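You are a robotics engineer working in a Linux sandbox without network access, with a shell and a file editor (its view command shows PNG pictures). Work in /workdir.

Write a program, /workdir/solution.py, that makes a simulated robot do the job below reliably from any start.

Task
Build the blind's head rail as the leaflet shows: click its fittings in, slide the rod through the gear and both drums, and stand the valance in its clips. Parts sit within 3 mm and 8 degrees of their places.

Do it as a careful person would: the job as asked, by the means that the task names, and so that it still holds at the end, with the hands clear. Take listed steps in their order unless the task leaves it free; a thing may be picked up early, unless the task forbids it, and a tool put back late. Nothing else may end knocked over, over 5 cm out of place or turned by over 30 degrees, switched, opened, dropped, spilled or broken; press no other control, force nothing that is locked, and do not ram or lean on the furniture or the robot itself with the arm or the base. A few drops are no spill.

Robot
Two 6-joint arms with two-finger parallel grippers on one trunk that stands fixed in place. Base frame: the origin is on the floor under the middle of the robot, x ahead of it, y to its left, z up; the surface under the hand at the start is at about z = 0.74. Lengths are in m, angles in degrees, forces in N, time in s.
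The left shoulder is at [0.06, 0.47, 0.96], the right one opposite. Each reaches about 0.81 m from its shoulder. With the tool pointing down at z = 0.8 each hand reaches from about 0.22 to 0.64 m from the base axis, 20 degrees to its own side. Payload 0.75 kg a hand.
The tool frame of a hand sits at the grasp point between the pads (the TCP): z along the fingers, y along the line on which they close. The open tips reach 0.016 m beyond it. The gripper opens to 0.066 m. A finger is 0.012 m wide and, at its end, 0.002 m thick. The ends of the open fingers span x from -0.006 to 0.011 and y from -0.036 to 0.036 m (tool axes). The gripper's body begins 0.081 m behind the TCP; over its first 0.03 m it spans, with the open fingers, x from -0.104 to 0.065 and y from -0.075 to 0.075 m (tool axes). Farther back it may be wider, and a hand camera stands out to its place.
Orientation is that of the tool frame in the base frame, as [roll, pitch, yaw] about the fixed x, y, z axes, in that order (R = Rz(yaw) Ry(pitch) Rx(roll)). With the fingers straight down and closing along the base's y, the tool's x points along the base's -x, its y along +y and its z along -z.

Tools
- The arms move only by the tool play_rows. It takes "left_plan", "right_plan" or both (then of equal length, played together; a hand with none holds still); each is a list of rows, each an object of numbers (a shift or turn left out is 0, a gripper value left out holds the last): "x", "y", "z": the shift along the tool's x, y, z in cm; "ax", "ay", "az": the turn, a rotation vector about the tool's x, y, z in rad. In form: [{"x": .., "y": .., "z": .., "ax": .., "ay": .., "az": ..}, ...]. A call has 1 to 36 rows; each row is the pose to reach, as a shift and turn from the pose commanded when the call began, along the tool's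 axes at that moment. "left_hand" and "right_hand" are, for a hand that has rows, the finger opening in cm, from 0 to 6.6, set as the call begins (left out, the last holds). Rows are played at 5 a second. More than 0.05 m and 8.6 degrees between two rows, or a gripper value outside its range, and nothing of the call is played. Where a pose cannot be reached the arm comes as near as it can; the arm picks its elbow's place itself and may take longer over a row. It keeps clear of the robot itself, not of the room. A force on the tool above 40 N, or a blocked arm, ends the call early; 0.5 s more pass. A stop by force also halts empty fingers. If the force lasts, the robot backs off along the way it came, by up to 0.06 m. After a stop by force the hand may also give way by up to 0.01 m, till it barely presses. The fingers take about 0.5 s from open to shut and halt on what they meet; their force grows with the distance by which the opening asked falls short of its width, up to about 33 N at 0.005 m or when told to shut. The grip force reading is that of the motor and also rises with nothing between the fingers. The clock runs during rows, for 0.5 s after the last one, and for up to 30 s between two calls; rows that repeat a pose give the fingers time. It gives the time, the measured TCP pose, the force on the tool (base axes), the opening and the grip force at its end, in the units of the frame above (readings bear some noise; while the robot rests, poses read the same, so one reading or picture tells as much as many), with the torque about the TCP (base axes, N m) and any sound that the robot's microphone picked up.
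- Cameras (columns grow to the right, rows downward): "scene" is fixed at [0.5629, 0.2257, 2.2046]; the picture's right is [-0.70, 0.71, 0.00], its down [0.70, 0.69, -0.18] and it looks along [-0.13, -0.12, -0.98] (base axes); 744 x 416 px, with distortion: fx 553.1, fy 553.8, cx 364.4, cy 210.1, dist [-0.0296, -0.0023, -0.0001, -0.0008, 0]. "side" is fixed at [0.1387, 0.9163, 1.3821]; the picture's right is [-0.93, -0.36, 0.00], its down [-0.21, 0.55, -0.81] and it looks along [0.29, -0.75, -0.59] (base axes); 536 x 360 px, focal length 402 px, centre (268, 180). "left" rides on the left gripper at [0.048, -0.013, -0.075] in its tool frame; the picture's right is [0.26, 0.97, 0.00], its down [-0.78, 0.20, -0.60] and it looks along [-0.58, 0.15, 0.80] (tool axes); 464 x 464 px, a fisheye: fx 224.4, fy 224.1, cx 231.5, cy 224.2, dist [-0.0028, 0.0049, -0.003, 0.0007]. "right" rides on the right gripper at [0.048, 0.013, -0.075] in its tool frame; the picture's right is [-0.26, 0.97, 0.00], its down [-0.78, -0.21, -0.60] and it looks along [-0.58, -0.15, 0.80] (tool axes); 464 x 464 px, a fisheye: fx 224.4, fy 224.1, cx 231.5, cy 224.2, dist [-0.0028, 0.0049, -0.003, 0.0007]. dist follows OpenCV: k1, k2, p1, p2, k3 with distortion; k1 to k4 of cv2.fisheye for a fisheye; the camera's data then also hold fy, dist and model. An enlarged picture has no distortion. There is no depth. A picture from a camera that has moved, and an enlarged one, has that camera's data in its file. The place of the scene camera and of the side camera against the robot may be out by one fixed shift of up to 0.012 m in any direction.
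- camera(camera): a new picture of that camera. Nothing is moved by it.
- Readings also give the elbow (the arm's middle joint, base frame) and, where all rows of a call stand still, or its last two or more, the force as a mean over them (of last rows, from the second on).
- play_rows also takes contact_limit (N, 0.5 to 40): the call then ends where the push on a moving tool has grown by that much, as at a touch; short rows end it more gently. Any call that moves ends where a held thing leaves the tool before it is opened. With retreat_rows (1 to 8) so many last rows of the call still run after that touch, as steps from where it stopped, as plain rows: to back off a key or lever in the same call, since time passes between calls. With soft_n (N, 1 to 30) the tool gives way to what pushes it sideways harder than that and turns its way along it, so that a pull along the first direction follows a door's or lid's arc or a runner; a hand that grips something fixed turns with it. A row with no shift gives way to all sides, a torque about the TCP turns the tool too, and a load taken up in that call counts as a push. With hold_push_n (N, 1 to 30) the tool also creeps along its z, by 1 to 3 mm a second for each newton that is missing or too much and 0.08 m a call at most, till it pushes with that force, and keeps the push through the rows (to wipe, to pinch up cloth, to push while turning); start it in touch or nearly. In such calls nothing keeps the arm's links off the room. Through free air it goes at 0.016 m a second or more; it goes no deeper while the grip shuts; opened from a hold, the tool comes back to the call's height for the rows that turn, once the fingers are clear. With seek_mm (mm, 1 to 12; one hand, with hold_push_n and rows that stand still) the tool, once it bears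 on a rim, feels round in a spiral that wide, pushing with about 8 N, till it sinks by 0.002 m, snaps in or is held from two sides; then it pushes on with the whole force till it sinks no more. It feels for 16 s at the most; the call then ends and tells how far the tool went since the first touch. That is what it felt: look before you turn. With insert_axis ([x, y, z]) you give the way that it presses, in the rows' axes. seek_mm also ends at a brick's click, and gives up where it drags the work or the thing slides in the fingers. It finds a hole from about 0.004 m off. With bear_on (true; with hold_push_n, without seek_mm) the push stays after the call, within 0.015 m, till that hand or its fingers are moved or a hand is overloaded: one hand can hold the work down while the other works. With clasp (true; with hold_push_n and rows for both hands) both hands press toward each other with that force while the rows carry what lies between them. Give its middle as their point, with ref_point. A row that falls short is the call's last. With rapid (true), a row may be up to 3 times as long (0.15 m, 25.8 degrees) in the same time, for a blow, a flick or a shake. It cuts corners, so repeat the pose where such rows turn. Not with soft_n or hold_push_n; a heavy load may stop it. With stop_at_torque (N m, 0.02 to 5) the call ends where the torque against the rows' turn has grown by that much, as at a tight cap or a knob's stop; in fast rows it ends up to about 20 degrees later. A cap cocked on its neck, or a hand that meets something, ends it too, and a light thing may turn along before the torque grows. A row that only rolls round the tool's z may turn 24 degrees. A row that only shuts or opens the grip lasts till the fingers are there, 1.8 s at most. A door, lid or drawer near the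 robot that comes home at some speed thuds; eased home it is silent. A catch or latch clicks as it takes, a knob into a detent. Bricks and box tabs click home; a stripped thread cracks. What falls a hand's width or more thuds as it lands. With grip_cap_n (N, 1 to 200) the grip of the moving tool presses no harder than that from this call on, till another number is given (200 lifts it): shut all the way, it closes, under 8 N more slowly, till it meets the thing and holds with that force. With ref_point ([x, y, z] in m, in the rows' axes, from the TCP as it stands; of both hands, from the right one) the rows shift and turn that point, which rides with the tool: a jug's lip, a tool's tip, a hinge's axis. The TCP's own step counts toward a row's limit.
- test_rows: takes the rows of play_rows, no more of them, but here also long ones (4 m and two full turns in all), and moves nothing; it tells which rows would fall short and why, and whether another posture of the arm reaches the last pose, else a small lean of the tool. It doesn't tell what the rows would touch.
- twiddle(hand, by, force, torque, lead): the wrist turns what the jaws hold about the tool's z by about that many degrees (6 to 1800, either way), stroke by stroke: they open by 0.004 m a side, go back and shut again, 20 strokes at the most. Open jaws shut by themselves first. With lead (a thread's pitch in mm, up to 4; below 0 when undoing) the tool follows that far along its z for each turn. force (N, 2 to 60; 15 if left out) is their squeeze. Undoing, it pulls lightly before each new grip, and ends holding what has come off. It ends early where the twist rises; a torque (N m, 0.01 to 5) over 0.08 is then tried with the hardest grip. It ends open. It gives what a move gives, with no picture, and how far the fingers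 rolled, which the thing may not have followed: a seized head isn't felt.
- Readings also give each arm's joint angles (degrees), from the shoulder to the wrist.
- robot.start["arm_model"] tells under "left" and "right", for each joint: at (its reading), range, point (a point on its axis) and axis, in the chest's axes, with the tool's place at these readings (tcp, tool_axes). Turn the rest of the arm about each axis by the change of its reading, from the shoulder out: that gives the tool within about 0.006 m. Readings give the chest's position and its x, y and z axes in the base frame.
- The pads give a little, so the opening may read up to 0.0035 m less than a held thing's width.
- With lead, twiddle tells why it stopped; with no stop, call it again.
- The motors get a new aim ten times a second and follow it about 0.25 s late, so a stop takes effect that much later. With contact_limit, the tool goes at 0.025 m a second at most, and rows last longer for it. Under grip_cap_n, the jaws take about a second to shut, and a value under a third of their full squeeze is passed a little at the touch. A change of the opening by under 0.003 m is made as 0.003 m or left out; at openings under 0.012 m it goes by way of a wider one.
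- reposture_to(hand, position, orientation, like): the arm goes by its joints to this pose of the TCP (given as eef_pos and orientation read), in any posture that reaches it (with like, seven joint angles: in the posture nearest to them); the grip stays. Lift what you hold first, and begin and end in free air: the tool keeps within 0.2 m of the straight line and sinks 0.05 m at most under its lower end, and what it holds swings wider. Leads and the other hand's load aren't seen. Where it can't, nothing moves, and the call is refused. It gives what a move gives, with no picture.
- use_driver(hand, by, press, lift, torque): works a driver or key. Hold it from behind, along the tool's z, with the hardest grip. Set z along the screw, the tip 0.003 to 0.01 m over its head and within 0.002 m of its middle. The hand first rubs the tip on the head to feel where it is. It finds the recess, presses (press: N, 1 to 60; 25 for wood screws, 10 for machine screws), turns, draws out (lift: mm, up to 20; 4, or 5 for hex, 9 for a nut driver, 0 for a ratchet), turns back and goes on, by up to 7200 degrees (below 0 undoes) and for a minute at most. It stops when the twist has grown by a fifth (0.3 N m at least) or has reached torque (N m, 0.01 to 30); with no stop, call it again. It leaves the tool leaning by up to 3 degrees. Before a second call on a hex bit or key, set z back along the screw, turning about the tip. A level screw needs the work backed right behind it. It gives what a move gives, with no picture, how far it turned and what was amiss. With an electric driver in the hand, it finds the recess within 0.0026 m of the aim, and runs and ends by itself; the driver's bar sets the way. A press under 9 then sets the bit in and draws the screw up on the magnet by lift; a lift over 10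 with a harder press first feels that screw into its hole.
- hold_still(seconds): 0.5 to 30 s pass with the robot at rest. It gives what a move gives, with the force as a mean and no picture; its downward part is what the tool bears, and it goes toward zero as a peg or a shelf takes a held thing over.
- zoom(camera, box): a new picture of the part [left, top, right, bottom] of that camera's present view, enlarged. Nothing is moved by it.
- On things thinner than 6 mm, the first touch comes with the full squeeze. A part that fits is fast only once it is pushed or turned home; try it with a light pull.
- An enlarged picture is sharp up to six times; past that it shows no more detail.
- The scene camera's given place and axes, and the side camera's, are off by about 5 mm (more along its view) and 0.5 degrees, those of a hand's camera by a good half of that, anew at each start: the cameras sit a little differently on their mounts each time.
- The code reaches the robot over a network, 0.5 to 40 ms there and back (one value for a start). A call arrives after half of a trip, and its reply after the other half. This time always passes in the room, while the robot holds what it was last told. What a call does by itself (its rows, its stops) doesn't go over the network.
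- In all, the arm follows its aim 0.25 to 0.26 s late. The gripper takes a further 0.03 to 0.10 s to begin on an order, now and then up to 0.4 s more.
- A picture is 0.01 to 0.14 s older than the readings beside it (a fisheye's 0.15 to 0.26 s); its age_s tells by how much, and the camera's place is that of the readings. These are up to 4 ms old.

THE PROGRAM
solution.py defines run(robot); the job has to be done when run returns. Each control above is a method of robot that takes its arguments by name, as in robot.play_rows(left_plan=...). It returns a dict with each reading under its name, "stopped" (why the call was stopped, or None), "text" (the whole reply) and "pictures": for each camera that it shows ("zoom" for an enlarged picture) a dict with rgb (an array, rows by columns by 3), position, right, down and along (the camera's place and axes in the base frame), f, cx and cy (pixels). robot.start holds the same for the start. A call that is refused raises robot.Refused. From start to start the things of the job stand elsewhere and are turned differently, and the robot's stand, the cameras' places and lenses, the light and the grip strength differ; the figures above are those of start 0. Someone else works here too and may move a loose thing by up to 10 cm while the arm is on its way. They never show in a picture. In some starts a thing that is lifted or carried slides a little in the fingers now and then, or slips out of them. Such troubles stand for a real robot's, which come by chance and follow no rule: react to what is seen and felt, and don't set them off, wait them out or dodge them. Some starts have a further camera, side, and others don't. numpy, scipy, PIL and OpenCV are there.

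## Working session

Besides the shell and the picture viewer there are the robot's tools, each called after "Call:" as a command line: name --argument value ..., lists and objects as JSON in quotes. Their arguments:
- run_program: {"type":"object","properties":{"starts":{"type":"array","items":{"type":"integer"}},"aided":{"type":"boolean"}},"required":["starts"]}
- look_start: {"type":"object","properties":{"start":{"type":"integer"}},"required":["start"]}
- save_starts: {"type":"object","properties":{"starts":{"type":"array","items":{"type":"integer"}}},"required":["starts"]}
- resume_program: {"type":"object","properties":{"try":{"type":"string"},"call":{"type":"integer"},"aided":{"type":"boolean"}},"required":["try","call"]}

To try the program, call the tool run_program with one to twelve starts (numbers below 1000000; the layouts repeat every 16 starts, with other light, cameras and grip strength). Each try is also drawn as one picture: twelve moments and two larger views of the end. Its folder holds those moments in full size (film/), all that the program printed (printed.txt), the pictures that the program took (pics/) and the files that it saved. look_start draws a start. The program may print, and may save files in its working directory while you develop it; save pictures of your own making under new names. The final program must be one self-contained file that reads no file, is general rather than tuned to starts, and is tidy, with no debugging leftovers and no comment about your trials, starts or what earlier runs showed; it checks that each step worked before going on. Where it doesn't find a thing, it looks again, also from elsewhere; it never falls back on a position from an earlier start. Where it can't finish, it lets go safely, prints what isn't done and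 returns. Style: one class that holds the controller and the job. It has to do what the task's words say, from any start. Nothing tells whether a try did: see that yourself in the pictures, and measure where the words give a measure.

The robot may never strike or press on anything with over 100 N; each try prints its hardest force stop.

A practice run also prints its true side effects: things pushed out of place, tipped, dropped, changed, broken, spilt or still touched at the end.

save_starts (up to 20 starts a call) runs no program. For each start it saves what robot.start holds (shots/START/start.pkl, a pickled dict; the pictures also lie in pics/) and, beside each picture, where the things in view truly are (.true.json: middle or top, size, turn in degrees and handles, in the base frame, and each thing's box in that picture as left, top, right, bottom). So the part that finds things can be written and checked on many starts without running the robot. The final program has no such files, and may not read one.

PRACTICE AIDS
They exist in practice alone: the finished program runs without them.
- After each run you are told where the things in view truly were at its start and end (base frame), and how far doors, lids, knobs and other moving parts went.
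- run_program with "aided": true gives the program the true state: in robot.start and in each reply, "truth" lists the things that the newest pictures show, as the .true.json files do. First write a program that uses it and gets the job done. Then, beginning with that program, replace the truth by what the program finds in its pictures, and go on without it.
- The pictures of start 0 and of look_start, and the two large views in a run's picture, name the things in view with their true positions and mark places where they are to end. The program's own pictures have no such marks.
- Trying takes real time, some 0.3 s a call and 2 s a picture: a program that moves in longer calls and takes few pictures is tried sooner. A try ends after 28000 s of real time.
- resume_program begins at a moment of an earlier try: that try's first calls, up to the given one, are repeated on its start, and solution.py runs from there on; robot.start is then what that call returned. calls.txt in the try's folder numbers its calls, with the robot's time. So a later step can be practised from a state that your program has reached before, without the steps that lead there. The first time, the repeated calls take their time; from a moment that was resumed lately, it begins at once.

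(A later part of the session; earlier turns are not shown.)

```bash
cd /workdir && cat src/m_class.py src/n_know.py
```

```text
# ---------------------------------------------------------------- the job

DOUBT_UNITS = np.repeat([MM, DEG], 3)
JOINT_PLAY = np.array([0.04, 0.04, 0.05, 0.08, 0.08, 0.1]) * DEG
ARM_DOUBT = np.concatenate([np.array([1.6, 0.8, 0.8, 3, 3, 3]) * DEG, JOINT_PLAY, (3, 3, 3, 0.3, 0.3, 0) * DOUBT_UNITS])
FEELERS = [(0, 0), (0, 0), (1, 0), (-1, 0), (0, 1), (0, -1)]        # where to aim, try after try, at a gap
# A view is: metres along the rail, reach, height, and the hand's roll, pitch and spin.
CALIBRATION_VIEWS = [(-0.2, 0.42, 0.24, 0, 0, 0), (0, 0.52, 0.19, -20, -15, -130), (-0.1, 0.36, 0.17, 20, -25, -40),
                     (-0.25, 0.5, 0.16, 15, 10, 60), (-0.05, 0.45, 0.18, -15, -20, 150)]


class HeadRailJob:
    """Drives both arms, keeps track of where everything is, and builds the head rail."""

    def __init__(self, robot):
        self.robot, self.clicks = robot, 0
        self.covariance, self.nodes = np.zeros((0, 0)), []
        self.arms = [Record(name=name, side=side, at=self.grow(ARM_DOUBT), errors=np.zeros(18), joints=np.zeros(6),
                            chain=arm_chain(robot.start['arm_model'][name], robot.start['chest position']),
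                            drag=FRICTION.copy(), opening=OPEN, held=None, parked=False, finger_views=0, lens=robot.start['pictures'][name])
                     for name, side in (('left', 1), ('right', -1))]
        self.read(robot.start)
        for arm in self.arms:
            mount = inverse(arm.reading) @ camera_pose(robot.start['pictures'][arm.name])
            arm.camera = self.add_node(mount, arm, (3, 3, 3, 0.3, 0.3, 0.3))
        self.scene = self.add_node(pose(robot.start['pictures']['scene']['position'], np.array([-Y, -X, -Z]).T), None,
                                   (7, 7, 10, 0.5, 0.5, 0.5))
        self.things = [self.add_node(pose((0.35, 0.15, TABLE)), None, np.zeros(6), kind=kind, lost=True, step=None)
                       for kind in [RAIL, BOARD, REST, LEAFLET, ROD, VALANCE, *FITTINGS] for _ in range(kind.count)]
        self.rail = self.thing_of(RAIL)

    # ------------------------------------------------------------ driving the arms

    def read(self, reply):
        """Takes in a reply's readings; the joint angles are sharpened by the finer reading of the tool's pose."""
        weight = np.array([1 / (0.05 * MM)] * 3 + [1 / (0.04 * DEG)] * 3)
        for arm in self.arms:
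            if arm.name + '_eef_pos' in reply:
                axes = Rotation.from_euler('xyz', reply[arm.name + '_orientation'], degrees=True).as_matrix()
                arm.reading = pose(reply[arm.name + '_eef_pos'], axes)
                q = np.array(reply[arm.name + '_joint angles'])[USED_JOINTS] * arm.chain.signs * DEG
                rates = joint_rates(arm.chain, q, arm.reading[:3, 3]) * weight[:, None]
                miss = gap(arm.reading, forward(arm.chain, q)) * weight
                self.note_joints(arm, q + np.linalg.solve(rates.T @ rates + np.eye(6) * weight[3] ** 2, rates.T @ miss))
                arm.width = reply[arm.name + '_grip_width']
        self.clicks += sum('snap' in line for line in reply['text'].splitlines() if line.startswith('heard'))
        return reply

    def take_over(self, arm):
        """Sets the arm's aim to where it stands, so that the commanded pose is known again."""
        arm.aim = arm.joints - sag(arm.chain, arm.joints)
        arm.command, like = forward(arm.chain, arm.aim), np.zeros(7)
        like[USED_JOINTS] = arm.aim * arm.chain.signs / DEG
        angles = Rotation.from_matrix(arm.command[:3, :3]).as_euler('xyz', degrees=True)
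        try:
            self.read(self.robot.reposture_to(hand=arm.name, position=arm.command[:3, 3].tolist(),
                                              orientation=angles.tolist(), like=like.tolist()))
        except self.robot.Refused:
            arm.aim, arm.command = arm.joints, arm.reading

    def play(self, arm, aims, opening=None):
        """Sends the motors through these joint aims. Raises RuntimeError if the robot stops on the way."""
        steps, aim, command = [], arm.aim, arm.command
        for goal in aims:
            goal = np.clip(goal, arm.chain.low + 0.3 * DEG, arm.chain.high - 0.3 * DEG)
            count = 1
            while True:
                between = [aim + (goal - aim) * (k + 1) / count for k in range(count)]
                frames = [forward(arm.chain, q) for q in between]
                moves = np.array([gap(b, a) for a, b in zip([command] + frames, frames)])
                excess = max(np.linalg.norm(moves[:, :3], axis=1).max() / 0.04,
                             np.linalg.norm(moves[:, 3:], axis=1).max() / (8 * DEG),
                             np.abs(goal - aim).max() / count / (10 * DEG))
                if excess <= 1:
                    break
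                count = math.ceil(count * excess)
            steps += zip(between, frames)
            aim, command = goal, frames[-1]
        if opening is not None:
            arm.opening = min(max(opening, 0.0), OPEN)
        while steps:
            rows, back = [], inverse(arm.command)
            while steps and len(rows) < 36:
                step = gap(back @ steps[0][1], np.eye(4))
                if np.linalg.norm(step[3:]) > 165 * DEG:
                    break
                rows.append(dict(zip(('x', 'y', 'z', 'ax', 'ay', 'az'), (step * (100, 100, 100, 1, 1, 1)).tolist())))
                arm.aim, arm.command = steps.pop(0)
            order = {arm.name + '_plan': rows}
            if opening is not None:
                order[arm.name + '_hand'], opening = float(100 * arm.opening), None
            stopped = self.read(self.robot.play_rows(**order))['stopped']
            if stopped:
                self.take_over(arm)
                raise RuntimeError(f'the {arm.name} arm was stopped: {stopped}')

    def follow(self, arm, path, opening=None, rest=1):
        """Moves through these joint readings, with each aim set ahead by the joint's friction and sag."""
        aims, before, lead = [], arm.joints, np.zeros(6)
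        for q in path:
            lead = np.clip(lead + 8 * (q - before), -FRICTION, arm.drag)
            aims.append(q + lead - sag(arm.chain, q))
            before = q
        self.play(arm, aims + aims[-1:] * rest + [aims[-1] - lead], opening)

    def trace(self, arm, tools, point=None, opening=None):
        """Moves the tool through these poses, with most care for one of its points.

        The big joints stick, so those that would hardly move are left at rest and the wrist makes up for them.
        """
        path, start = self.joints_for(arm, np.array(tools)), arm.joints
        rates = joint_rates(arm.chain, path[-1], apply(tools[-1], TIP[:3, 3] if point is None else point))
        idle = (np.arange(6) < 3) & (np.abs(path - start).max(0) * np.linalg.norm(rates[:3], axis=0) < 2 * MM)
        rates *= np.array([1, 1, 0.4, 0.03, 0.03, 0.1])[:, None]
        path[:, ~idle] += (path - start)[:, idle] @ (np.linalg.pinv(rates[:, ~idle]) @ rates[:, idle]).T
        path[:, idle] = start[idle]
        self.follow(arm, path, opening)
        if path[-1, 1] - start[1] > 1.5 * DEG and abs(path[-1, 1] - arm.joints[1]) < 0.45 * DEG:
            arm.drag[1] = np.clip(arm.drag[1] + 0.5 * (path[-1, 1] - arm.joints[1]), 0.4 * DEG, DEG)

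    def glide(self, arm, tool, step=12 * MM, point=None, opening=None):
        """Moves the tool straight to this pose, by this much in each row and gently at the end."""
        here = self.place(arm)
        way = gap(tool, here)
        count = math.ceil(max(np.linalg.norm(way[:3]) / step, np.linalg.norm(way[3:]) / (5 * DEG), 1))
        self.trace(arm, [nudge(here, way * share) for share in (*(np.arange(1, count) / count), 1 - 0.3 / count, 1)], point, opening)

    def sink(self, arm, tool, step, point=None):
        """Lines the tool up over this pose, then lowers it plumb into it."""
        for _ in range(3):
            height = gap(self.place(arm), tool)[2]
            miss = self.joints_for(arm, pose(height * Z) @ tool) - arm.joints
            if np.abs(miss[[0, 2]] * (0.5, 0.4)).max() < 1.5 * MM and abs(miss[5]) < DEG:
                break
            self.trace(arm, [pose(height * Z) @ tool], point)
        heights = np.linspace(height, 0, math.ceil(abs(height) / step) + 1)
        self.trace(arm, [pose(up * Z) @ tool for up in heights], point)

    def set_fingers(self, arm, opening):
        self.play(arm, [arm.aim] * 3, opening)

    def bear_down(self, arm, force, point, rows=5):
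        """Builds up this force (base axes) at a point, from where the arm stands, and lets it go again."""
        start = arm.joints - sag(arm.chain, arm.joints)
        torques = joint_rates(arm.chain, arm.joints, point)[:3].T @ force
        self.play(arm, [start + GIVE * torques * min(k / rows, 1) for k in range(1, rows + 3)])
        self.follow(arm, [arm.joints], rest=0)

    # ------------------------------------------------------------ knowing where things are
    #
    # One Kalman filter holds the arms' joint errors, the cameras' places and the things' poses. Cameras and things
    # are nodes: each has a frame in its parent, which is the room (None), an arm's tool or another thing.

    def grow(self, spreads):
        """Adds independent errors to the filter and gives the index of the first."""
        at = len(self.covariance)
        self.covariance = np.pad(self.covariance, (0, len(spreads)))
        self.covariance[at:, at:] = np.diag(np.square(spreads))
        return at

    def add_node(self, frame, parent, doubt, **more):
        self.nodes.append(Record(at=self.grow(doubt * DOUBT_UNITS), frame=frame, parent=parent, **more))
        return self.nodes[-1]

    def loosen(self, node, doubt, pivot=None):
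        """Allows for an unseen movement of this size: mm and degrees, in the parent's axes, about the pivot."""
        span, spread = slice(node.at, node.at + 6), np.diag(doubt * DOUBT_UNITS)
        if pivot is not None:
            spread[:3] += cross_matrix(pivot - node.frame[:3, 3]) @ spread[3:]
        self.covariance[span, span] += spread @ spread.T

    def note_joints(self, arm, q):
        """Takes new joint readings. A joint that has moved has taken up its play anew."""
        kept = np.exp(-np.abs(q - arm.joints) / (3 * DEG))
        offsets, play, foot = np.split(arm.at + np.arange(15), [6, 12])
        arm.errors[6:12] *= kept
        self.covariance[play] *= kept[:, None]
        self.covariance[:, play] *= kept
        self.covariance[play, play] += (1 - kept ** 2) * JOINT_PLAY ** 2
        self.covariance[offsets, offsets] += np.abs(q - arm.joints) * (0.03 * DEG) ** 2
        self.covariance[foot, foot] += np.abs(q - arm.joints)[:5].sum() * (0.2 * MM) ** 2
        arm.joints = q

    @staticmethod
    def footing(arm):
        """How the whole arm stands apart from where it is said to."""
        return nudge(pose(arm.chain.shoulder), arm.errors[12:]) @ pose(-arm.chain.shoulder)

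    def tool_at(self, arm, q):
        """Where the tool truly is at these joint readings."""
        return self.footing(arm) @ forward(arm.chain, q + arm.errors[:6] + arm.errors[6:12])

    def joints_for(self, arm, tools):
        """The joint readings at which the tool truly has these poses."""
        return solve_joints(arm.chain, inverse(self.footing(arm)) @ tools) - arm.errors[:6] - arm.errors[6:12]

    def place(self, node):
        if node is None:
            return np.eye(4)
        if node in self.arms:
            return self.tool_at(node, node.joints)
        return self.place(node.parent) @ node.frame

    def rates(self, node, point):
        """How the filter's errors nudge a frame at this point that rides on the node."""
        out = np.zeros((6, len(self.covariance)))
        while node is not None and node not in self.arms:
            if node.at is not None:
                parent = self.place(node.parent)
                out[:, node.at:node.at + 6] = np.kron(np.eye(2), parent[:3, :3])
                out[:3, node.at + 3:node.at + 6] = cross_matrix(apply(parent, node.frame[:3, 3]) - point) @ parent[:3, :3]
            node = node.parent
        if node is not None:
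            out[:, node.at:node.at + 12] = np.tile(joint_rates(node.chain, node.joints + node.errors[:6], point), 2)
            out[:, node.at + 12:node.at + 18] = np.eye(6)
            out[:3, node.at + 15:node.at + 18] = cross_matrix(node.chain.shoulder - point)
        return out

    def relative_rates(self, node, other):
        """How the filter's errors nudge the node as seen from the other one."""
        point = self.place(node)[:3, 3]
        return np.kron(np.eye(2), self.place(other)[:3, :3].T) @ (self.rates(node, point) - self.rates(other, point))

    def relative(self, node, other):
        return inverse(self.place(other)) @ self.place(node)

    def thing_of(self, kind):
        return next(thing for thing in self.things if thing.kind is kind)

    def middle_of(self, thing):
        return apply(self.place(thing), thing.kind.body.centre)

    def restate(self, thing, parent, frame, doubt, rates=None):
        """Gives the thing this pose in the parent; its errors are rates @ the filter's errors, plus the doubt."""
        span = slice(thing.at, thing.at + 6)
        rates = np.zeros((6, len(self.covariance))) if rates is None else rates
        thing.frame, thing.parent = frame, parent
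        self.covariance[span] = rates @ self.covariance
        self.covariance[:, span] = self.covariance @ rates.T
        self.loosen(thing, doubt)

    def attach(self, thing, parent, doubt):
        """From now on the thing rides on this parent."""
        self.restate(thing, parent, self.relative(thing, parent), doubt, self.relative_rates(thing, parent))

    def sighted(self, thing, camera, frame, doubt):
        """The camera has shown the thing lying on the table in this pose, so the camera's errors are in it."""
        middle = apply(frame, thing.kind.body.centre)
        ray, keep = middle - self.place(camera)[:3, 3], np.diag([1.0, 1, 1, 0, 0, 1])
        keep[:3, 2] -= ray / ray[2]
        self.restate(thing, None, frame, doubt, keep @ self.rates(camera, middle))

    def update(self, rates, information, pull):
        """Takes in a measurement of rates @ errors, given by its information and its pull."""
        spread = self.covariance @ rates.T
        gain = spread @ np.linalg.inv(np.eye(len(rates)) + information @ rates @ spread)
        step = gain @ pull
        self.covariance -= gain @ information @ spread.T
        self.covariance = (self.covariance + self.covariance.T) / 2
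        for arm in self.arms:
            arm.errors += step[arm.at:arm.at + 18]
        for node in self.nodes:
            node.frame = nudge(node.frame, step[node.at:node.at + 6])

    # ------------------------------------------------------------ measuring in pictures

    def fingers(self, arm):
        return [Record(side=side, at=None, parent=arm, frame=pose(side * arm.width / 2 * Y), kind=Record(body=body))
                for side, body in zip((1, -1), FINGERS)]

    def screens(self, camera, but=()):
        """All that may hide a thing from this camera, as (body, pose in the room)."""
        found = [(thing.kind.body, self.place(thing)) for thing in self.things if thing not in but and not thing.lost]
        for arm in self.arms:
            if camera.parent is arm:
                found.append((PALM, self.place(arm)))
                for finger, root in zip(self.fingers(arm), FINGER_ROOTS):
                    found += [(body, self.place(finger)) for body in (root, finger.kind.body)
                              if all(body is not thing.kind.body for thing in but)]
        return found + [(PLATFORM, np.eye(4))]

    def fit(self, picture, camera, things):
        """Fits these things together to the picture, within what the filter allows. Nothing is learnt yet."""
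        back = inverse(self.place(camera))
        rates = np.vstack([self.relative_rates(thing, camera) for thing in things])
        floor = np.concatenate([np.repeat([0.12 * MM + 0.0006 * np.linalg.norm(self.relative(thing, camera)[:3, 3]),
                                           0.1 * MM / thing.kind.body.radius], 3) for thing in things]) ** 2
        sizes, axes = np.linalg.eigh(1.5 * rates @ self.covariance @ rates.T + np.diag(floor))
        items = [(thing.kind.body, back @ self.place(thing)) for thing in things]
        fit = fit_edges(picture, items + [(body, back @ frame) for body, frame in self.screens(camera, things)],
                        len(things), axes * np.sqrt(sizes))
        if fit is not None:
            fit.rates, fit.floor = rates, floor
            fit.step = np.concatenate([gap(frame, item[1]) for frame, item in zip(fit.frames, items)])
        return fit

    def learn(self, fit, good):
        """Takes the fitted poses of the good things into the filter."""
        used = np.repeat(good, 6)
        information = fit.information * np.outer(used, used)
        soften = np.linalg.inv(np.eye(len(used)) + information * fit.floor)
        self.update(fit.rates, soften @ information, soften @ (fit.gradient * used + information @ fit.step))

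    def in_view(self, picture, camera, thing):
        """How many pixels of this thing's edges the picture should show."""
        back = inverse(self.place(camera))
        items = [(thing.kind.body, self.place(thing))] + self.screens(camera, [thing])
        return 5 * edge_samples(picture, [(body, back @ frame) for body, frame in items], 0, 5.0, 400).weight.sum()

    def measure(self, picture, camera, things, least=0.3):
        """Measures these things together. Tells for each whether the picture shows it where it is expected."""
        fit = self.fit(picture, camera, things)
        if fit is None:
            return np.zeros(len(things), bool)
        good = (fit.found > least) & (fit.amount > 15)
        self.learn(fit, good)
        for thing, found in zip(things, fit.found):
            thing.found = found
        return good
```

```bash
cd /workdir && cat src/o_see.py src/p_plan.py
```

```text
    # ------------------------------------------------------------ looking

    def snap(self, camera, box=None):
        if box is None:
            return self.read(self.robot.camera(camera=camera))['pictures'][camera]
        return self.read(self.robot.zoom(camera=camera, box=[int(side) for side in box]))['pictures']['zoom']

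    def close_up(self, arm, middle):
        """An enlarged picture from the hand's camera around this point."""
        point, size = apply(inverse(self.place(arm.camera)), middle), np.array(arm.lens['rgb'].shape[1::-1])
        part = size * np.clip(0.12 / np.linalg.norm(point), 0.2, 0.5)
        corner = np.clip(project(arm.lens, point) - part / 2, 0, size - part)
        return self.snap(arm.name, (*corner, *(corner + part)))

    def look(self, arm, things, middle=None, more=3):
        """Measures these things, and some around them, with the hand's camera; enlarged if a middle is given."""
        picture = self.snap(arm.name) if middle is None else self.close_up(arm, middle)
        if not arm.held and arm.finger_views < 12:
            arm.finger_views += 1
            self.measure(picture, arm.camera, self.fingers(arm))
        others = [thing for thing in self.things if thing not in things and not thing.lost and thing.kind is not LEAFLET]
        shown = np.array([self.in_view(picture, arm.camera, thing) for thing in others])
        together = things + [others[k] for k in np.argsort(-shown)[:more] if shown[k] > 80]
        for thing in things:
            behind = [other for other in together if other is not thing and other.kind.long and thing.parent in self.arms]
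            self.notice_shift(self.without(picture, arm.camera, behind), arm.camera, thing)
        return self.measure(picture, arm.camera, together)[:len(things)] if together else []

    def without(self, picture, camera, things):
        """The picture with the edges of these things dulled, so that they aren't taken for another's."""
        fit, faint = self.fit(picture, camera, things) if things else None, prepare(picture)['faint'].copy()
        for frame, edges in zip(fit.frames, fit.samples) if fit else ():
            strokes = project(picture, apply(frame, edges.points[:, None] + edges.along[:, None] * [[-2 * MM], [2 * MM]]))
            cv2.polylines(faint, list(np.rint(strokes).astype(np.int32)), False, 300, 3)
        return dict(picture, faint=faint)

    def notice_shift(self, picture, camera, thing):
        """Lets the thing's pose go if the picture shows it clearly better some way off: slid in the fingers, or pushed."""
        expected, before = self.fit(picture, camera, [thing]), self.covariance.copy()
        if expected is None or expected.amount[0] < 25:
            return
        spin = 0.2 / thing.kind.body.radius
        if thing.parent in self.arms:
            self.loosen(thing, (3, 0.2, 3, 0.5, 4 + spin / 2, 0.5), TIP[:3, 3])
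        else:
            self.loosen(thing, (5, 5, 0, 0, 0, spin))
        moved = self.fit(picture, camera, [thing])
        if moved is not None and moved.found[0] > max(expected.found[0] + 0.08, 0.35) and moved.amount[0] > 0.7 * expected.amount[0]:
            self.learn(moved, [True])
        else:
            self.covariance = before

    def calibrate(self, arm):
        """Looks at the work from several sides, which shows how far the arm is from its readings."""
        for along, reach, height, roll, pitch, spin in CALIBRATION_VIEWS:
            facing = self.viewpoint(arm, apply(self.place(self.rail), (along * arm.side, 0, 0)), reach, height)
            self.go_to(arm, facing @ turn(Y, pitch) @ turn(X, -roll) @ turn(Z, spin))
            self.look(arm, [], more=10)

    # ------------------------------------------------------------ searching

    @staticmethod
    def viewpoint(arm, point, reach=0.55, height=0.15):
        """The pose in which the hand looks down on this point, or toward it if it is out of reach."""
        x, y, _ = point - arm.chain.shoulder
        return (pose((*arm.chain.shoulder[:2], TABLE + height)) @ turn(Z, math.atan2(y, x) / DEG)
                @ pose(np.clip(math.hypot(x, y), 0.25, reach) * X) @ DOWN)

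    def hover_over(self, point):
        """Brings the nearer hand's camera over this point, and gives that arm."""
        arm = self.arms[int(point[1] < 0)]
        self.go_to(arm, self.viewpoint(arm, point), None if arm.held else OPEN)
        return arm

    def scene_view(self, area):
        """The table from above, with this area of it taken in enlarged pictures."""
        whole = self.snap('scene')
        camera, size = camera_pose(whole), np.array(whole['rgb'].shape[1::-1])
        pixels = project(whole, apply(inverse(camera), box(np.arange(*area[:2], 0.01), np.arange(*area[2:], 0.01), (TABLE + 0.01,))))
        pixels, pictures = pixels[((pixels > 0) & (pixels < size)).all(1)], [whole]
        tile = size * min(GRAIN * whole['f'] / (camera[2, 3] - TABLE), 1)

        def corners(values, k):
            count = math.ceil((np.ptp(values) + 6) / (tile[k] - 6))
            return np.clip(np.linspace(values.min() - 3, values.max() + 3 - tile[k], count), 0, size[k] - tile[k])

        for top in corners(pixels[:, 1], 1) if len(pixels) else ():
            for left in corners(pixels[np.abs(pixels[:, 1] - top - tile[1] / 2) <= tile[1] / 2 + 4, 0], 0):
                pictures.append(self.snap('scene', (left, top, left + tile[0], top + tile[1])))
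        return overhead([(picture, camera_pose(picture)) for picture in pictures], WORK_AREA)

    def take_note(self, thing, seen, camera):
        doubt = (2, 2, 3, 8, 8, 3) if seen.leaning else (2, 1, 0.1, 0.1, 0.1, 0.3) if seen.kind.long else (0.8, 0.8, 0.1, 0.1, 0.1, 2)
        self.sighted(thing, camera, seen.frame, doubt)
        thing.lost = False

    def refind(self, view, things, hidden):
        """Finds these things anew in the scene camera's view. Those that it doesn't show are left as they were."""
        things, known = list(things), self.obstacles(things + hidden)
        for seen in find_things(view, self.place(self.scene), [thing.kind for thing in things], known):
            middle = apply(seen.frame, seen.kind.body.centre)
            distance, thing = min(((np.linalg.norm(self.middle_of(thing) - middle), thing) for thing in things
                                   if thing.kind is seen.kind), key=lambda one: one[0])
            things.remove(thing)
            if thing.lost or distance > 8 * MM:
                self.take_note(thing, seen, self.scene)

    def survey(self):
        """Takes both arms out of the way and finds all loose things with the scene camera, the large ones first."""
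        for arm in self.arms:
            self.park(arm)
        view, rest = self.scene_view((0.17, 0.78, -0.42, 0.8)), self.thing_of(REST)
        first = rest.lost
        self.refind(view, [self.rail, self.thing_of(BOARD), rest], self.things)
        for kind, frame in ON_REST if first and not rest.lost else ():
            self.restate(self.thing_of(kind), rest, frame, (1.5, 1.5, 0.3, 0.1, 0.2, 0.4))
            self.thing_of(kind).lost = False
        small = [thing for thing in self.things if thing.kind in FITTINGS and thing.parent is None]
        self.refind(view, [thing for thing in self.things if thing.lost and thing.kind in (LEAFLET, ROD, VALANCE)], small)
        self.refind(view, small, [])

    def inspect(self, thing, spot):
        """Looks closely for the thing around this spot, in whatever way it may lie. Tells whether it is there."""
        arm, thing.lost = self.hover_over(spot), True
        self.look(arm, [])
        camera, reach = self.place(arm.camera), 0.12 + thing.kind.body.radius
        view = overhead([(self.snap(arm.name), camera), (self.close_up(arm, spot), camera)],
                        (spot[0] - reach, spot[0] + reach, spot[1] - reach, spot[1] + reach))
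        for seen in find_things(view, camera_pose(view), [thing.kind], self.screens(arm.camera)):
            self.take_note(thing, seen, arm.camera)
            thing.lost = not self.look(arm, [thing], self.middle_of(thing))[0]
        return not thing.lost

    def search(self, thing):
        """Looks for a lost thing where it was last, then where the scene camera shows it, then all over the table."""
        last = self.middle_of(thing) * (1, 1, 0) + TABLE * Z
        if self.inspect(thing, last):
            return
        self.survey()
        if not thing.lost and self.inspect(thing, self.middle_of(thing)):
            return
        spots = box((0.27, 0.44, 0.6), np.arange(-0.35, 0.72, 0.175), (TABLE,))
        if not any(self.inspect(thing, spot) for spot in spots[np.argsort(np.linalg.norm(spots - last, axis=1))]):
            raise RuntimeError(f'the {thing.kind.name} is nowhere to be seen')

    # ------------------------------------------------------------ planning

    def obstacles(self, but=()):
        return [(thing.kind.body, self.place(thing)) for thing in self.things
                if thing not in but and not thing.lost] + [(PLATFORM, np.eye(4))]

    def posture_cost(self, arm, tools):
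        """What it costs to bring the tool to these poses from above."""
        lean = np.arccos(np.clip(-tools[..., 2, 2], -1, 1)) / (45 * DEG)
        return (np.maximum(*(strain(arm.chain, self.joints_for(arm, shift(z=up) @ tools)) for up in (0, 70)))
                + 0.6 * lean ** 2 + np.where(np.abs(tools[..., 2, 1]) < 0.36, 8 * tools[..., 2, 1] ** 2, np.inf))

    @staticmethod
    def opening_for(tool, width, obstacles, own, least):
        """The best opening with which to come down around a thing or to leave it, and what its tightness costs."""
        shut, best = hand_room(tool, width, obstacles), (np.inf, width)
        for slack in (16 * MM, 10 * MM, 6 * MM, 3.5 * MM):
            opening = min(max(width + slack, 0.0125), OPEN)
            if shut > 0.3 * MM and slack >= least:
                room = min(shut, hand_room(tool, opening, obstacles))
                around = min(hand_room(shift(z=up) @ tool, opening, [own]) for up in (0, 8, 16))
                if min(room, around) > 0.3 * MM:
                    tight = (max(1 - room / (4 * MM), 0) ** 2 * 1.5 + max(1 - around / least, 0) ** 2)
                    best = min(best, (tight - slack, opening))
        return best

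    def table_grid(self, step):
        """Points just above the table, as far as it is known from what stood on it."""
        edges = ConvexHull(self.table_marks[self.table_marks[:, 2] < TABLE + 0.01, :2]).equations
        grid = box(np.arange(*WORK_AREA[:2], step), np.arange(*WORK_AREA[2:], step), (TABLE + 0.003,))
        return grid[(grid[:, :2] @ edges[:, :2].T + edges[:, 2]).max(1) < -0.03]

    def free_spots(self, thing, most=24):
        """Places on the table where there is room to put this small thing down."""
        others, grid, spots = self.obstacles([thing]), self.table_grid(0.01), []
        room = np.minimum(clearance(grid, others, 0.08), clearance(grid + 0.015 * Z, others, 0.08))
        room -= thing.kind.body.radius + 0.004
        while len(spots) < most and room.max() > 0:
            spots.append(grid[np.argmax(room - 0.01 * np.linalg.norm(grid - self.place(self.rail)[:3, 3], axis=1) - (room <= 0))])
            room[np.linalg.norm(grid - spots[-1], axis=1) < 0.05] = -1
        return np.array(spots).reshape(-1, 3) * (1, 1, 0) + TABLE * Z

    def stations(self, thing):
        """Poses in which the thing can wait for a new grip: one list for each of its rests, then those on the board's fin."""
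        spots, board = self.free_spots(thing), self.thing_of(BOARD)
        lying = [[pose(spot) @ turn(Z, yaw) @ rest for spot in spots for yaw in range(0, 360, 20)]
                 for rest in thing.kind.rests[:thing.kind.steady]]
        hanging = [self.place(board) @ frame for frame in ON_FIN if thing.kind is CLIP and not board.lost]
        others = self.obstacles([thing, board])
        return [*lying, [frame for frame in hanging if clearance(apply(frame, thing.kind.body.corners), others).min() > 0.008]]

    def ways_to_hold(self, thing, rough):
        """The thing's tools, widths, costs and twists: of its proper grips, then of twisted ones or of the one it is in."""
        ways = [thing.kind.grips]
        if thing.parent in self.arms:
            twist = np.cross(Y, thing.frame[:3, np.argmax(np.abs(thing.frame[1, :3]))])
            ways.append(Record(tools=[inverse(thing.frame)], widths=[thing.parent.gripped], costs=[0], twists=[twist]))
        elif rough:
            more = twisted(thing.kind.grips)
            near = np.isfinite([self.posture_cost(arm, self.place(thing) @ more.tools) for arm in self.arms]).any(0)
            ways.append(Record(**{key: values[near] for key, values in vars(more).items()}))
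        return [np.concatenate([getattr(way, key) for way in ways]) for key in ('tools', 'widths', 'costs', 'twists')]

    def plan(self, thing, goals, detours=False, rough=False):
        """The first leg of the cheapest way to bring the thing into one of these poses, or None.

        With detours, a way may put the thing down a few times, to turn it over or to pass it to the other hand.
        A hold is an arm with a grip at a station, which is a pose of the thing; station 0 is where the thing is now.
        """
        kind, holder = thing.kind, thing.parent if thing.parent in self.arms else None
        tools, widths, costs, twists = self.ways_to_hold(thing, rough)
        square = np.linalg.norm(twists, axis=1) < (20 if kind.long else 7.5) * DEG
        groups = [[self.place(thing)], goals, *(self.stations(thing) if detours else [[]])]
        stations, holds, first = np.array([frame for frames in groups for frame in frames]), [], 0
        for frames in filter(len, groups):
            room = np.array([[hand_room(frames[0] @ tool, width, [], care) for care in (1, 2.5)] for tool, width in zip(tools, widths)])
            usable = np.flatnonzero((room[:, 0] > MM) & (square | (frames is not goals and frames is not groups[-1])))
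            extra = costs / 2 + np.maximum(-room[:, 1], 0) / (4 * MM) + 0.5 * (frames is groups[-1])
            for side, arm in enumerate(self.arms):
                cost = self.posture_cost(arm, np.array(frames)[:, None] @ tools[usable]) + extra[usable]
                at, grip = np.nonzero(np.isfinite(cost))
                holds.append(np.array([first + at, 2 * usable[grip] + side, cost[at, grip]]))
            first += len(frames)
        holds = np.hstack(holds)
        if holder:
            holds = np.column_stack([(0, 2 * len(tools) - 2 + self.arms.index(holder), 0), holds[:, holds[0] > 0]])
        at, grip, cost = holds[0].astype(int), holds[1].astype(int), holds[2]
        final, hangs = (at > 0) & (at <= len(goals)), at >= len(stations) - len(groups[-1])
        obstacles, openings = self.obstacles([thing]), {0: None} if holder else {}

        def examine(k):
            frame, way = stations[at[k]], grip[k] // 2
            tight, openings[k] = self.opening_for(frame @ tools[way], widths[way], obstacles, (kind.body, frame),
                                                  (3 if final[k] else 5) * MM)
            cost[k] += tight

        def cheapest(values, keys):
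            return np.flatnonzero(keys)[np.argmin(values[keys])]

        for k in np.flatnonzero(at <= len(goals))[bool(holder):] if detours else ():
            examine(k)
        for _ in range(2000):
            taken, legs = np.where(at == 0, cost, np.inf), []
            for _ in range(4 if detours else 1):
                by_grip, by_station = np.full(2 * len(tools), np.inf), np.full(len(stations), np.inf)
                np.minimum.at(by_grip, grip, taken)
                put = by_grip[grip] + cost
                legs.append((taken, put))
                np.minimum.at(by_station, at, np.where(at > len(goals), put, np.inf))
                taken = by_station[at] + cost + 1.5
            totals = [put[final].min(initial=np.inf) for _, put in legs]
            if not np.isfinite(min(totals)):
                return None
            way, ends = [], final
            for taken, put in legs[np.argmin(totals)::-1]:
                way.insert(0, cheapest(put, ends))
                way.insert(0, cheapest(taken, grip == grip[way[0]]))
                ends = at == at[way[0]]
            fresh = [k for k in way if k not in openings]
            if not fresh:
                (pick, put), used = way[:2], grip[way[0]] // 2
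                return Record(arm=self.arms[grip[pick] % 2], grip=tools[used], width=widths[used], twist=twists[used],
                              opening=openings[pick], frame=stations[at[put]], release=openings[put], final=final[put],
                              hangs=hangs[put], cost=min(totals), legs=len(way) // 2)
            for k in set(fresh):
                examine(k)
        return None

    def next_leg(self, thing, goals):
        direct = self.plan(thing, goals)
        if direct and direct.cost < 2.5:
            return direct
        return self.plan(thing, goals, True) or (None if thing.parent in self.arms else self.plan(thing, goals, True, True))

    def rail_move(self):
        """A short way along the table that brings the rail's seats better within reach, or None if none is needed."""
        rail, others = self.place(self.rail), self.obstacles([self.rail])
        seats = apply(rail, [step.seat[:3, 3] for step in STEPS if step.kind in (GEAR, LOCK, CRADLE)])
        outline = apply(rail, box(np.linspace(-0.222, 0.222, 75), (-0.028, -0.014, 0, 0.014, 0.028), (0.004,)))

        def stretch(move):
            reach = np.min([np.linalg.norm((seats + move - arm.chain.shoulder)[:, :2], axis=1) for arm in self.arms], axis=0)
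            return np.linalg.norm(np.maximum(reach - 0.59, 0)) + 0.1 * np.linalg.norm(move)

        def rooms(move):
            return np.array([clearance(outline + move, [other], 0.022).min() for other in others])

        here = np.zeros(3)
        for move in sorted(box(np.arange(-0.04, 0.001, 0.004), np.arange(-0.04, 0.041, 0.004), (0,)), key=stretch):
            if stretch(move) < stretch(here) - 0.012 and np.linalg.norm(move) <= 0.04 and (rooms(move) > rooms(here) - MM).all():
                return move
        return None

    def standing_places(self, valance):
        """Poses in which the valance stands free on the table, as far from other things as can be."""
        others, grid = self.obstacles([valance]), self.table_grid(0.02)
        line = box(np.linspace(-0.225, 0.225, 31), (0,), (0.003, 0.03, 0.05))
        frames = [pose((x, y, TABLE)) @ turn(Z, yaw) for x, y, _ in grid for yaw in range(0, 180, 15)]
        frames = [frame for frame in frames if np.isfinite(self.posture_cost(self.arms[0], frame @ shift(z=45) @ DOWN))]
        rooms = [clearance(apply(frame, line), others, 0.07).min() for frame in frames]
        return [frames[k] for k in np.argsort(rooms)[::-1][:40] if rooms[k] > max(max(rooms) - 0.015, 0.015)]
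```

```bash
cd /workdir && cat src/q_moves.py src/r_job.py
```

```text
    # ------------------------------------------------------------ moving about

    def moving_points(self, arm, tool):
        """Points on the hand and on what it holds, with the tool in this pose."""
        points = hand_points(tool, arm.width)
        if arm.held:
            body = arm.held.kind.body
            points = np.vstack([points, apply(tool @ arm.held.frame, np.vstack([body.corners, body.points[::12]]))])
        return points

    def raised(self, arm, tool):
        """This pose of the tool, lifted to the cruising height."""
        return pose(max(CRUISE - self.moving_points(arm, tool)[:, 2].min(), 0) * Z) @ tool

    def travel(self, arm, goal, opening=None):
        """Swings the arm to these joint readings, with the shoulder lifted wherever the way would be too low."""
        if self.moving_points(arm, self.place(arm))[:, 2].min() < CRUISE - 0.012:
            self.rise(arm)
        way, obstacles = goal - arm.joints, self.obstacles([arm.held])
        count = math.ceil(np.abs(way / (np.array([3.2, 3.2, 4, 6, 6, 6.5]) * DEG)).max()) + 2
        shares = np.cumsum(np.minimum(np.minimum(np.arange(count), np.arange(count)[::-1]) + 1, 3))
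        path, lifts = arm.joints + way * (shares / shares[-1])[:, None], np.zeros(count)

        def spare(q):
            points = self.moving_points(arm, self.tool_at(arm, q))
            return min(points[:, 2].min() - CRUISE + 0.005, clearance(points, obstacles, 0.03).min() - 0.02)

        least = min(spare(arm.joints), spare(goal), 0) - MM
        for k, q in enumerate(path[:-1]):
            while lifts[k] < 40 * DEG and spare(q - lifts[k] * np.eye(6)[1]) < least:
                lifts[k] += DEG
        path[:-1, 1] -= np.maximum(lifts - 1.5 * DEG * np.abs(np.arange(count) - np.arange(count)[:, None]), 0).max(1)[:-1]
        arm.parked = False
        self.follow(arm, path, opening, rest=2)

    def park(self, arm):
        if not arm.parked:
            self.travel(arm, np.array([75 * arm.side, -30, 115, 0, 95, 0]) * DEG, None if arm.held else OPEN)
            arm.parked = True

    def go_to(self, arm, tool, opening=None):
        """Brings the tool over this pose, at least at the cruising height, with the other arm out of the way."""
        self.park(self.arms[arm.side > 0])
        self.travel(arm, self.joints_for(arm, self.raised(arm, tool)), opening)

    # ------------------------------------------------------------ picking up and putting down

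    def rise(self, arm):
        self.glide(arm, self.raised(arm, self.place(arm)), 9 * MM)

    def holds(self, arm):
        return arm.gripped - 4.5 * MM < arm.width < arm.gripped + 2 * MM

    def take_hold(self, arm, thing, tool, width):
        """Comes down around the thing to this pose and shuts the fingers. The thing then rides on the tool."""
        over = apply(self.place(thing), thing.kind.body.corners)[:, 2].max() - hand_points(tool, arm.opening)[:, 2].min()
        self.glide(arm, pose((over + 0.004) * Z) @ tool)
        self.sink(arm, tool, 7 * MM)
        if np.linalg.norm(gap(tool @ TIP, self.place(arm) @ TIP)[:3]) > 1.5 * MM:
            self.glide(arm, tool)
        opening, arm.gripped = arm.opening, width
        self.set_fingers(arm, 0)
        if not self.holds(arm):
            self.set_fingers(arm, opening)
            thing.lost = True
            raise RuntimeError(f'the fingers missed the {thing.kind.name}')
        arm.held, arm.way_back = thing, Record(arm=arm, frame=self.place(thing), release=opening)
        missed = gap(inverse(self.place(arm) @ TIP) @ tool @ TIP, np.eye(4)) * (1, 0, 1, 0, 1, 0)
        self.restate(thing, arm, nudge(TIP, missed) @ inverse(tool @ TIP) @ self.place(thing), np.zeros(6))
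        self.loosen(thing, (0.8, 0.3, 0.8, 1, 0.5, 0.4) if thing.kind.long else (1.2, 0.3, 1.2, 1, 4, 1), TIP[:3, 3])

    def pick(self, thing, leg):
        arm = leg.arm
        self.go_to(arm, self.place(thing) @ leg.grip, leg.opening)
        if not self.look(arm, [thing], None if thing.kind.long else self.middle_of(thing))[0]:
            thing.lost = True
            raise RuntimeError(f'the {thing.kind.name} is not where it was')
        self.take_hold(arm, thing, self.place(thing) @ leg.grip, leg.width)
        self.rise(arm)
        self.look(arm, [thing], apply(self.place(arm), TIP[:3, 3]), 0)
        if not self.holds(arm):
            raise RuntimeError(f'the {thing.kind.name} has slipped from the fingers')

    def let_go(self, arm, opening):
        self.set_fingers(arm, opening)
        arm.held = None

    def put_down(self, thing, leg):
        arm = leg.arm
        self.go_to(arm, leg.frame @ inverse(thing.frame))
        self.look(arm, [thing], apply(self.place(arm), TIP[:3, 3]))
        tool = leg.frame @ inverse(thing.frame)
        self.glide(arm, shift(z=25 if thing.kind.long else 8) @ tool)
        self.sink(arm, shift(z=-1.5) @ tool, 4 * MM)
        self.let_go(arm, leg.release)
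        self.sighted(thing, arm.camera, leg.frame, (1.5, 1.5, 0.1, 0.1, 0.1, 0.1 / thing.kind.body.radius))
        self.rise(arm)

    def recover(self):
        """After a trouble: lifts the hands, notes what has left them, and puts back what they still hold."""
        for arm in self.arms:
            if arm.held and not self.holds(arm):
                self.attach(arm.held, None, np.zeros(6))
                arm.held.lost, arm.held = True, None
            self.rise(arm)
        for arm in self.arms:
            if arm.held:
                self.put_down(arm.held, arm.way_back)

    # ------------------------------------------------------------ lowering parts into the rail

    def seats(self, step):
        """The poses in the room that count as this step's seat."""
        return [self.place(self.rail) @ step.seat @ turn(X, roll) for roll in (range(-15, 16, 5) if step.kind.rolls else [0])]

    def offset(self, thing, seat):
        """How far the thing's middle is from this seat, in mm along the rail's axes."""
        centre = thing.kind.body.centre
        return (apply(self.relative(thing, self.rail), centre) - apply(seat, centre)) / MM

    def click_home(self, arm, thing):
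        clicks = self.clicks
        for force in (22, 30, 36):
            if self.clicks == clicks:
                self.bear_down(arm, -force * Z, self.middle_of(thing))

    def insert(self, thing, leg, gates, clicks):
        """Lowers the held thing gate by gate. Where it catches, it is lifted, measured anew and tried again."""
        arm, seat, before = leg.arm, inverse(self.place(self.rail)) @ leg.frame, self.clicks

        def goal(*place):
            return self.place(self.rail) @ shift(*place) @ seat @ inverse(thing.frame)

        def passes(height, aside, feel, last):
            self.glide(arm, goal(feel[0], feel[1] + aside, height + 5), 8 * MM, thing.frame[:3, 3])
            self.look(arm, [thing, self.rail], self.middle_of(thing) - 0.015 * Z)
            self.sink(arm, goal(feel[0], feel[1] + aside, -1 if last else height - 6), 3 * MM, thing.frame[:3, 3])
            reached = self.offset(thing, seat)[2]
            if not (last and clicks):
                return reached < (3 if last else height - 2.5)
            if reached < 6 and self.clicks == before:
                self.click_home(arm, thing)
            return self.clicks > before

        self.go_to(arm, goal(0, gates[0][1], 0))
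        if not self.look(arm, [self.rail, thing])[0]:
            raise RuntimeError('the head rail is not where it was')
        for gate in gates:
            for feel in FEELERS:
                if passes(*gate, 1.2 * np.array(feel), gate is gates[-1]):
                    break
                self.loosen(self.rail, (0.5, 0.5, 0, 0, 0, 0.15))
                self.loosen(thing, (0.5, 0.1, 0.5, 0.3, 2, 0.3), TIP[:3, 3])
            else:
                raise RuntimeError(f'the {thing.kind.name} does not go in')
        self.let_go(arm, leg.release)
        self.loosen(self.rail, (0.5, 0.5, 0, 0, 0, 0.15))
        self.restate(thing, self.rail, seat, (1, 0.5, 0.5, 1, 0.3, 0.2) if thing.kind.long else (1, 1, 1.5, 2, 2, 2))
        self.rise(arm)
        return self.look(arm, [thing, self.rail], None if thing.kind.long else self.middle_of(thing))[0]

    def choose(self, step):
        """The loose thing that is easiest to bring to this step's seat, and the first leg of its way."""
        loose = [thing for thing in self.things if thing.kind is step.kind and thing.step is None]
        for thing in loose:
            if thing.lost:
                self.search(thing)
        for _ in range(2):
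            ways = [(thing, self.next_leg(thing, self.seats(step))) for thing in loose if not thing.lost]
            if any(leg for _, leg in ways):
                return min((way for way in ways if way[1]), key=lambda way: way[1].cost)
            for thing in loose:
                self.inspect(thing, self.middle_of(thing))
        raise RuntimeError(f'no way was found to bring {step.name} to its place')

    def fit_part(self, step):
        thing, leg = self.choose(step)
        for _ in range(5):
            self.pick(thing, leg)
            leg = self.next_leg(thing, self.seats(step))
            if leg is None or leg.final:
                break
            self.put_down(thing, leg)
            leg = self.next_leg(thing, self.seats(step))
            if leg is None:
                break
        if leg is None or not leg.final:
            raise RuntimeError(f'no way was found to bring {step.name} to its place')
        shown = self.insert(thing, leg, step.gates, step.clicks)
        if not step.clicks:
            if not shown and not self.look(self.hover_over(self.middle_of(thing)), [thing, self.rail], self.middle_of(thing))[0]:
                thing.lost = True
            if thing.lost or np.linalg.norm(self.offset(thing, step.seat)) > 2.5:
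                raise RuntimeError(f'{step.name} is not in its place')
        thing.step = step

    # ------------------------------------------------------------ the rod

    def rod_tip(self, rod):
        """How far along the rail the rod's front end is, in mm."""
        return apply(self.relative(rod, self.rail), ROD_TIP * MM * X)[0] / MM

    def slide(self, arm, tip, feel=(0, 0), step=6 * MM):
        """Moves the held rod along the holes' axis until its front end is this far along the rail."""
        rod = arm.held
        roll = rotvec(self.relative(rod, self.rail)[:3, :3])[0] / DEG
        self.glide(arm, self.place(self.rail) @ shift(tip - ROD_TIP, feel[0], ROD_AXIS + feel[1]) @ turn(X, roll) @ inverse(rod.frame),
                   step, apply(rod.frame, ROD_TIP * MM * X))

    def watch_rod(self, arm):
        """Measures the held rod against the rail. The fingers hide its front end, so the other hand looks too."""
        rod, other = arm.held, self.arms[arm.side > 0]
        self.loosen(self.rail, (0.5, 1.5, 0, 0, 0, 0.15))
        self.loosen(rod, (0.3, 0.1, 0.3, 0.1, 0.3, 0.2), TIP[:3, 3])
        self.look(arm, [rod, self.rail])
        if not other.parked:
            self.look(other, [rod, self.rail], apply(self.place(rod), (0.15, 0, 0)))

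    def thread(self, arm, until):
        """Slides the held rod on to there, with care at each hole on the way."""
        rod = arm.held
        for hole in HOLES:
            if self.rod_tip(rod) < hole + 6 and until > hole + 12:
                for feel in 2 * np.array(FEELERS):
                    self.slide(arm, hole - 10)
                    self.watch_rod(arm)
                    for tip in (hole - 4, hole + 12):
                        self.slide(arm, tip, feel, 3 * MM)
                    self.watch_rod(arm)
                    if self.rod_tip(rod) > hole + 6:
                        break
                else:
                    raise RuntimeError('the tilt rod catches at a hole')
        self.slide(arm, until)
        self.watch_rod(arm)

    def stroke(self, arm, until):
        """Threads the held rod, and leaves it in the holes or draws it out of them again, whatever happens."""
        rod = arm.held
        try:
            self.thread(arm, until)
        finally:
            tip = self.rod_tip(rod)
            if self.holds(arm) and tip < HOLES[1] + 20:
                self.slide(arm, HOLES[0] - 15)
            elif tip > HOLES[0] + 15:
                self.let_go(arm, 0.02)
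                self.restate(rod, self.rail, shift(tip - ROD_TIP, 0, ROD_AXIS), (1.5, 0.5, 0.5, 0, 0.3, 0.3))
                self.rise(arm)

    def start_rod(self, rod):
        """Takes the rod and pushes it in from the left until the fingers are at the gear."""
        if rod.lost:
            self.search(rod)
        lined_up = self.place(self.rail) @ shift(HOLES[0] - 15 - ROD_TIP, 0, ROD_AXIS)
        leg = self.plan(rod, [lined_up @ turn(X, roll) for roll in range(-45, 46, 15)])
        if leg is None:
            raise RuntimeError('no way was found to bring the tilt rod to the gear')
        self.pick(rod, leg)
        arm, other = leg.arm, self.arms[leg.arm.side > 0]
        self.go_to(arm, leg.frame @ inverse(rod.frame))
        self.travel(other, self.joints_for(other, self.viewpoint(other, apply(self.place(self.rail), (-0.2, 0, 0)))))
        if not self.look(other, [self.rail, rod])[0]:
            raise RuntimeError('the head rail is not where it was')
        self.slide(arm, HOLES[0] - 15)
        self.stroke(arm, HOLES[0] - 20 + ROD_TIP - (inverse(rod.frame) @ TIP)[0, 3] / MM)

    def pull_rod(self, rod, until):
        """Takes the rod between the drums, or behind the gear if it isn't that far yet, and slides it on."""
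        tip = self.rod_tip(rod)
        start, end = (-50, 40) if tip > -35 else (tip - 200, HOLES[0] - 20)
        length, rail = min(end - start, until - tip), self.place(self.rail)
        costs = [sum(self.posture_cost(arm, rail @ shift(x, 0, ROD_AXIS) @ ROD_PULLS) for x in (start, start + length)) for arm in self.arms]
        side, way = np.unravel_index(np.argmin(costs), np.shape(costs))
        arm, grip = self.arms[side], shift(start, 0, ROD_AXIS) @ ROD_PULLS[way]
        self.go_to(arm, rail @ grip, 0.02)
        if not self.look(arm, [rod, self.rail]).all():
            raise RuntimeError('the tilt rod is not where it was')
        self.take_hold(arm, rod, self.place(self.rail) @ grip, 6 * MM)
        self.stroke(arm, min(self.rod_tip(rod) + length, until))

    def fit_rod(self, step):
        rod, home = self.thing_of(ROD), step.seat[0, 3] / MM + ROD_TIP
        if rod.parent is not self.rail:
            self.start_rod(rod)
        for _ in range(6):
            if self.rod_tip(rod) > home - 10:
                end = apply(self.place(rod), -ROD_TIP * MM * X)
                if self.look(self.hover_over(end), [rod, self.rail], end).all() and self.rod_tip(rod) > home - 1.5:
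                    rod.step = step
                    return
            self.pull_rod(rod, home + 1.5)
        raise RuntimeError('the tilt rod does not go all the way in')

    # ------------------------------------------------------------ the whole job

    def prepare(self):
        for arm in self.arms:
            self.take_over(arm)
        self.survey()
        if self.rail.lost:
            self.search(self.rail)
        self.table_marks = np.vstack([apply(frame, body.corners) for body, frame in self.obstacles()[:-1]])
        for arm in self.arms:
            self.calibrate(arm)

    def carry_out(self, step):
        """Does one step of the leaflet. After a trouble it tidies up, looks at the table afresh and tries again."""
        for tries_left in range(7, -1, -1):
            try:
                return self.fit_rod(step) if step.kind is ROD else self.fit_part(step)
            except (RuntimeError, self.robot.Refused) as trouble:
                print(f'While fitting {step.name}: {trouble}.')
                if not tries_left:
                    raise
            self.recover()
            if not any(thing.lost for thing in self.things if thing.kind is step.kind):
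                self.survey()
```

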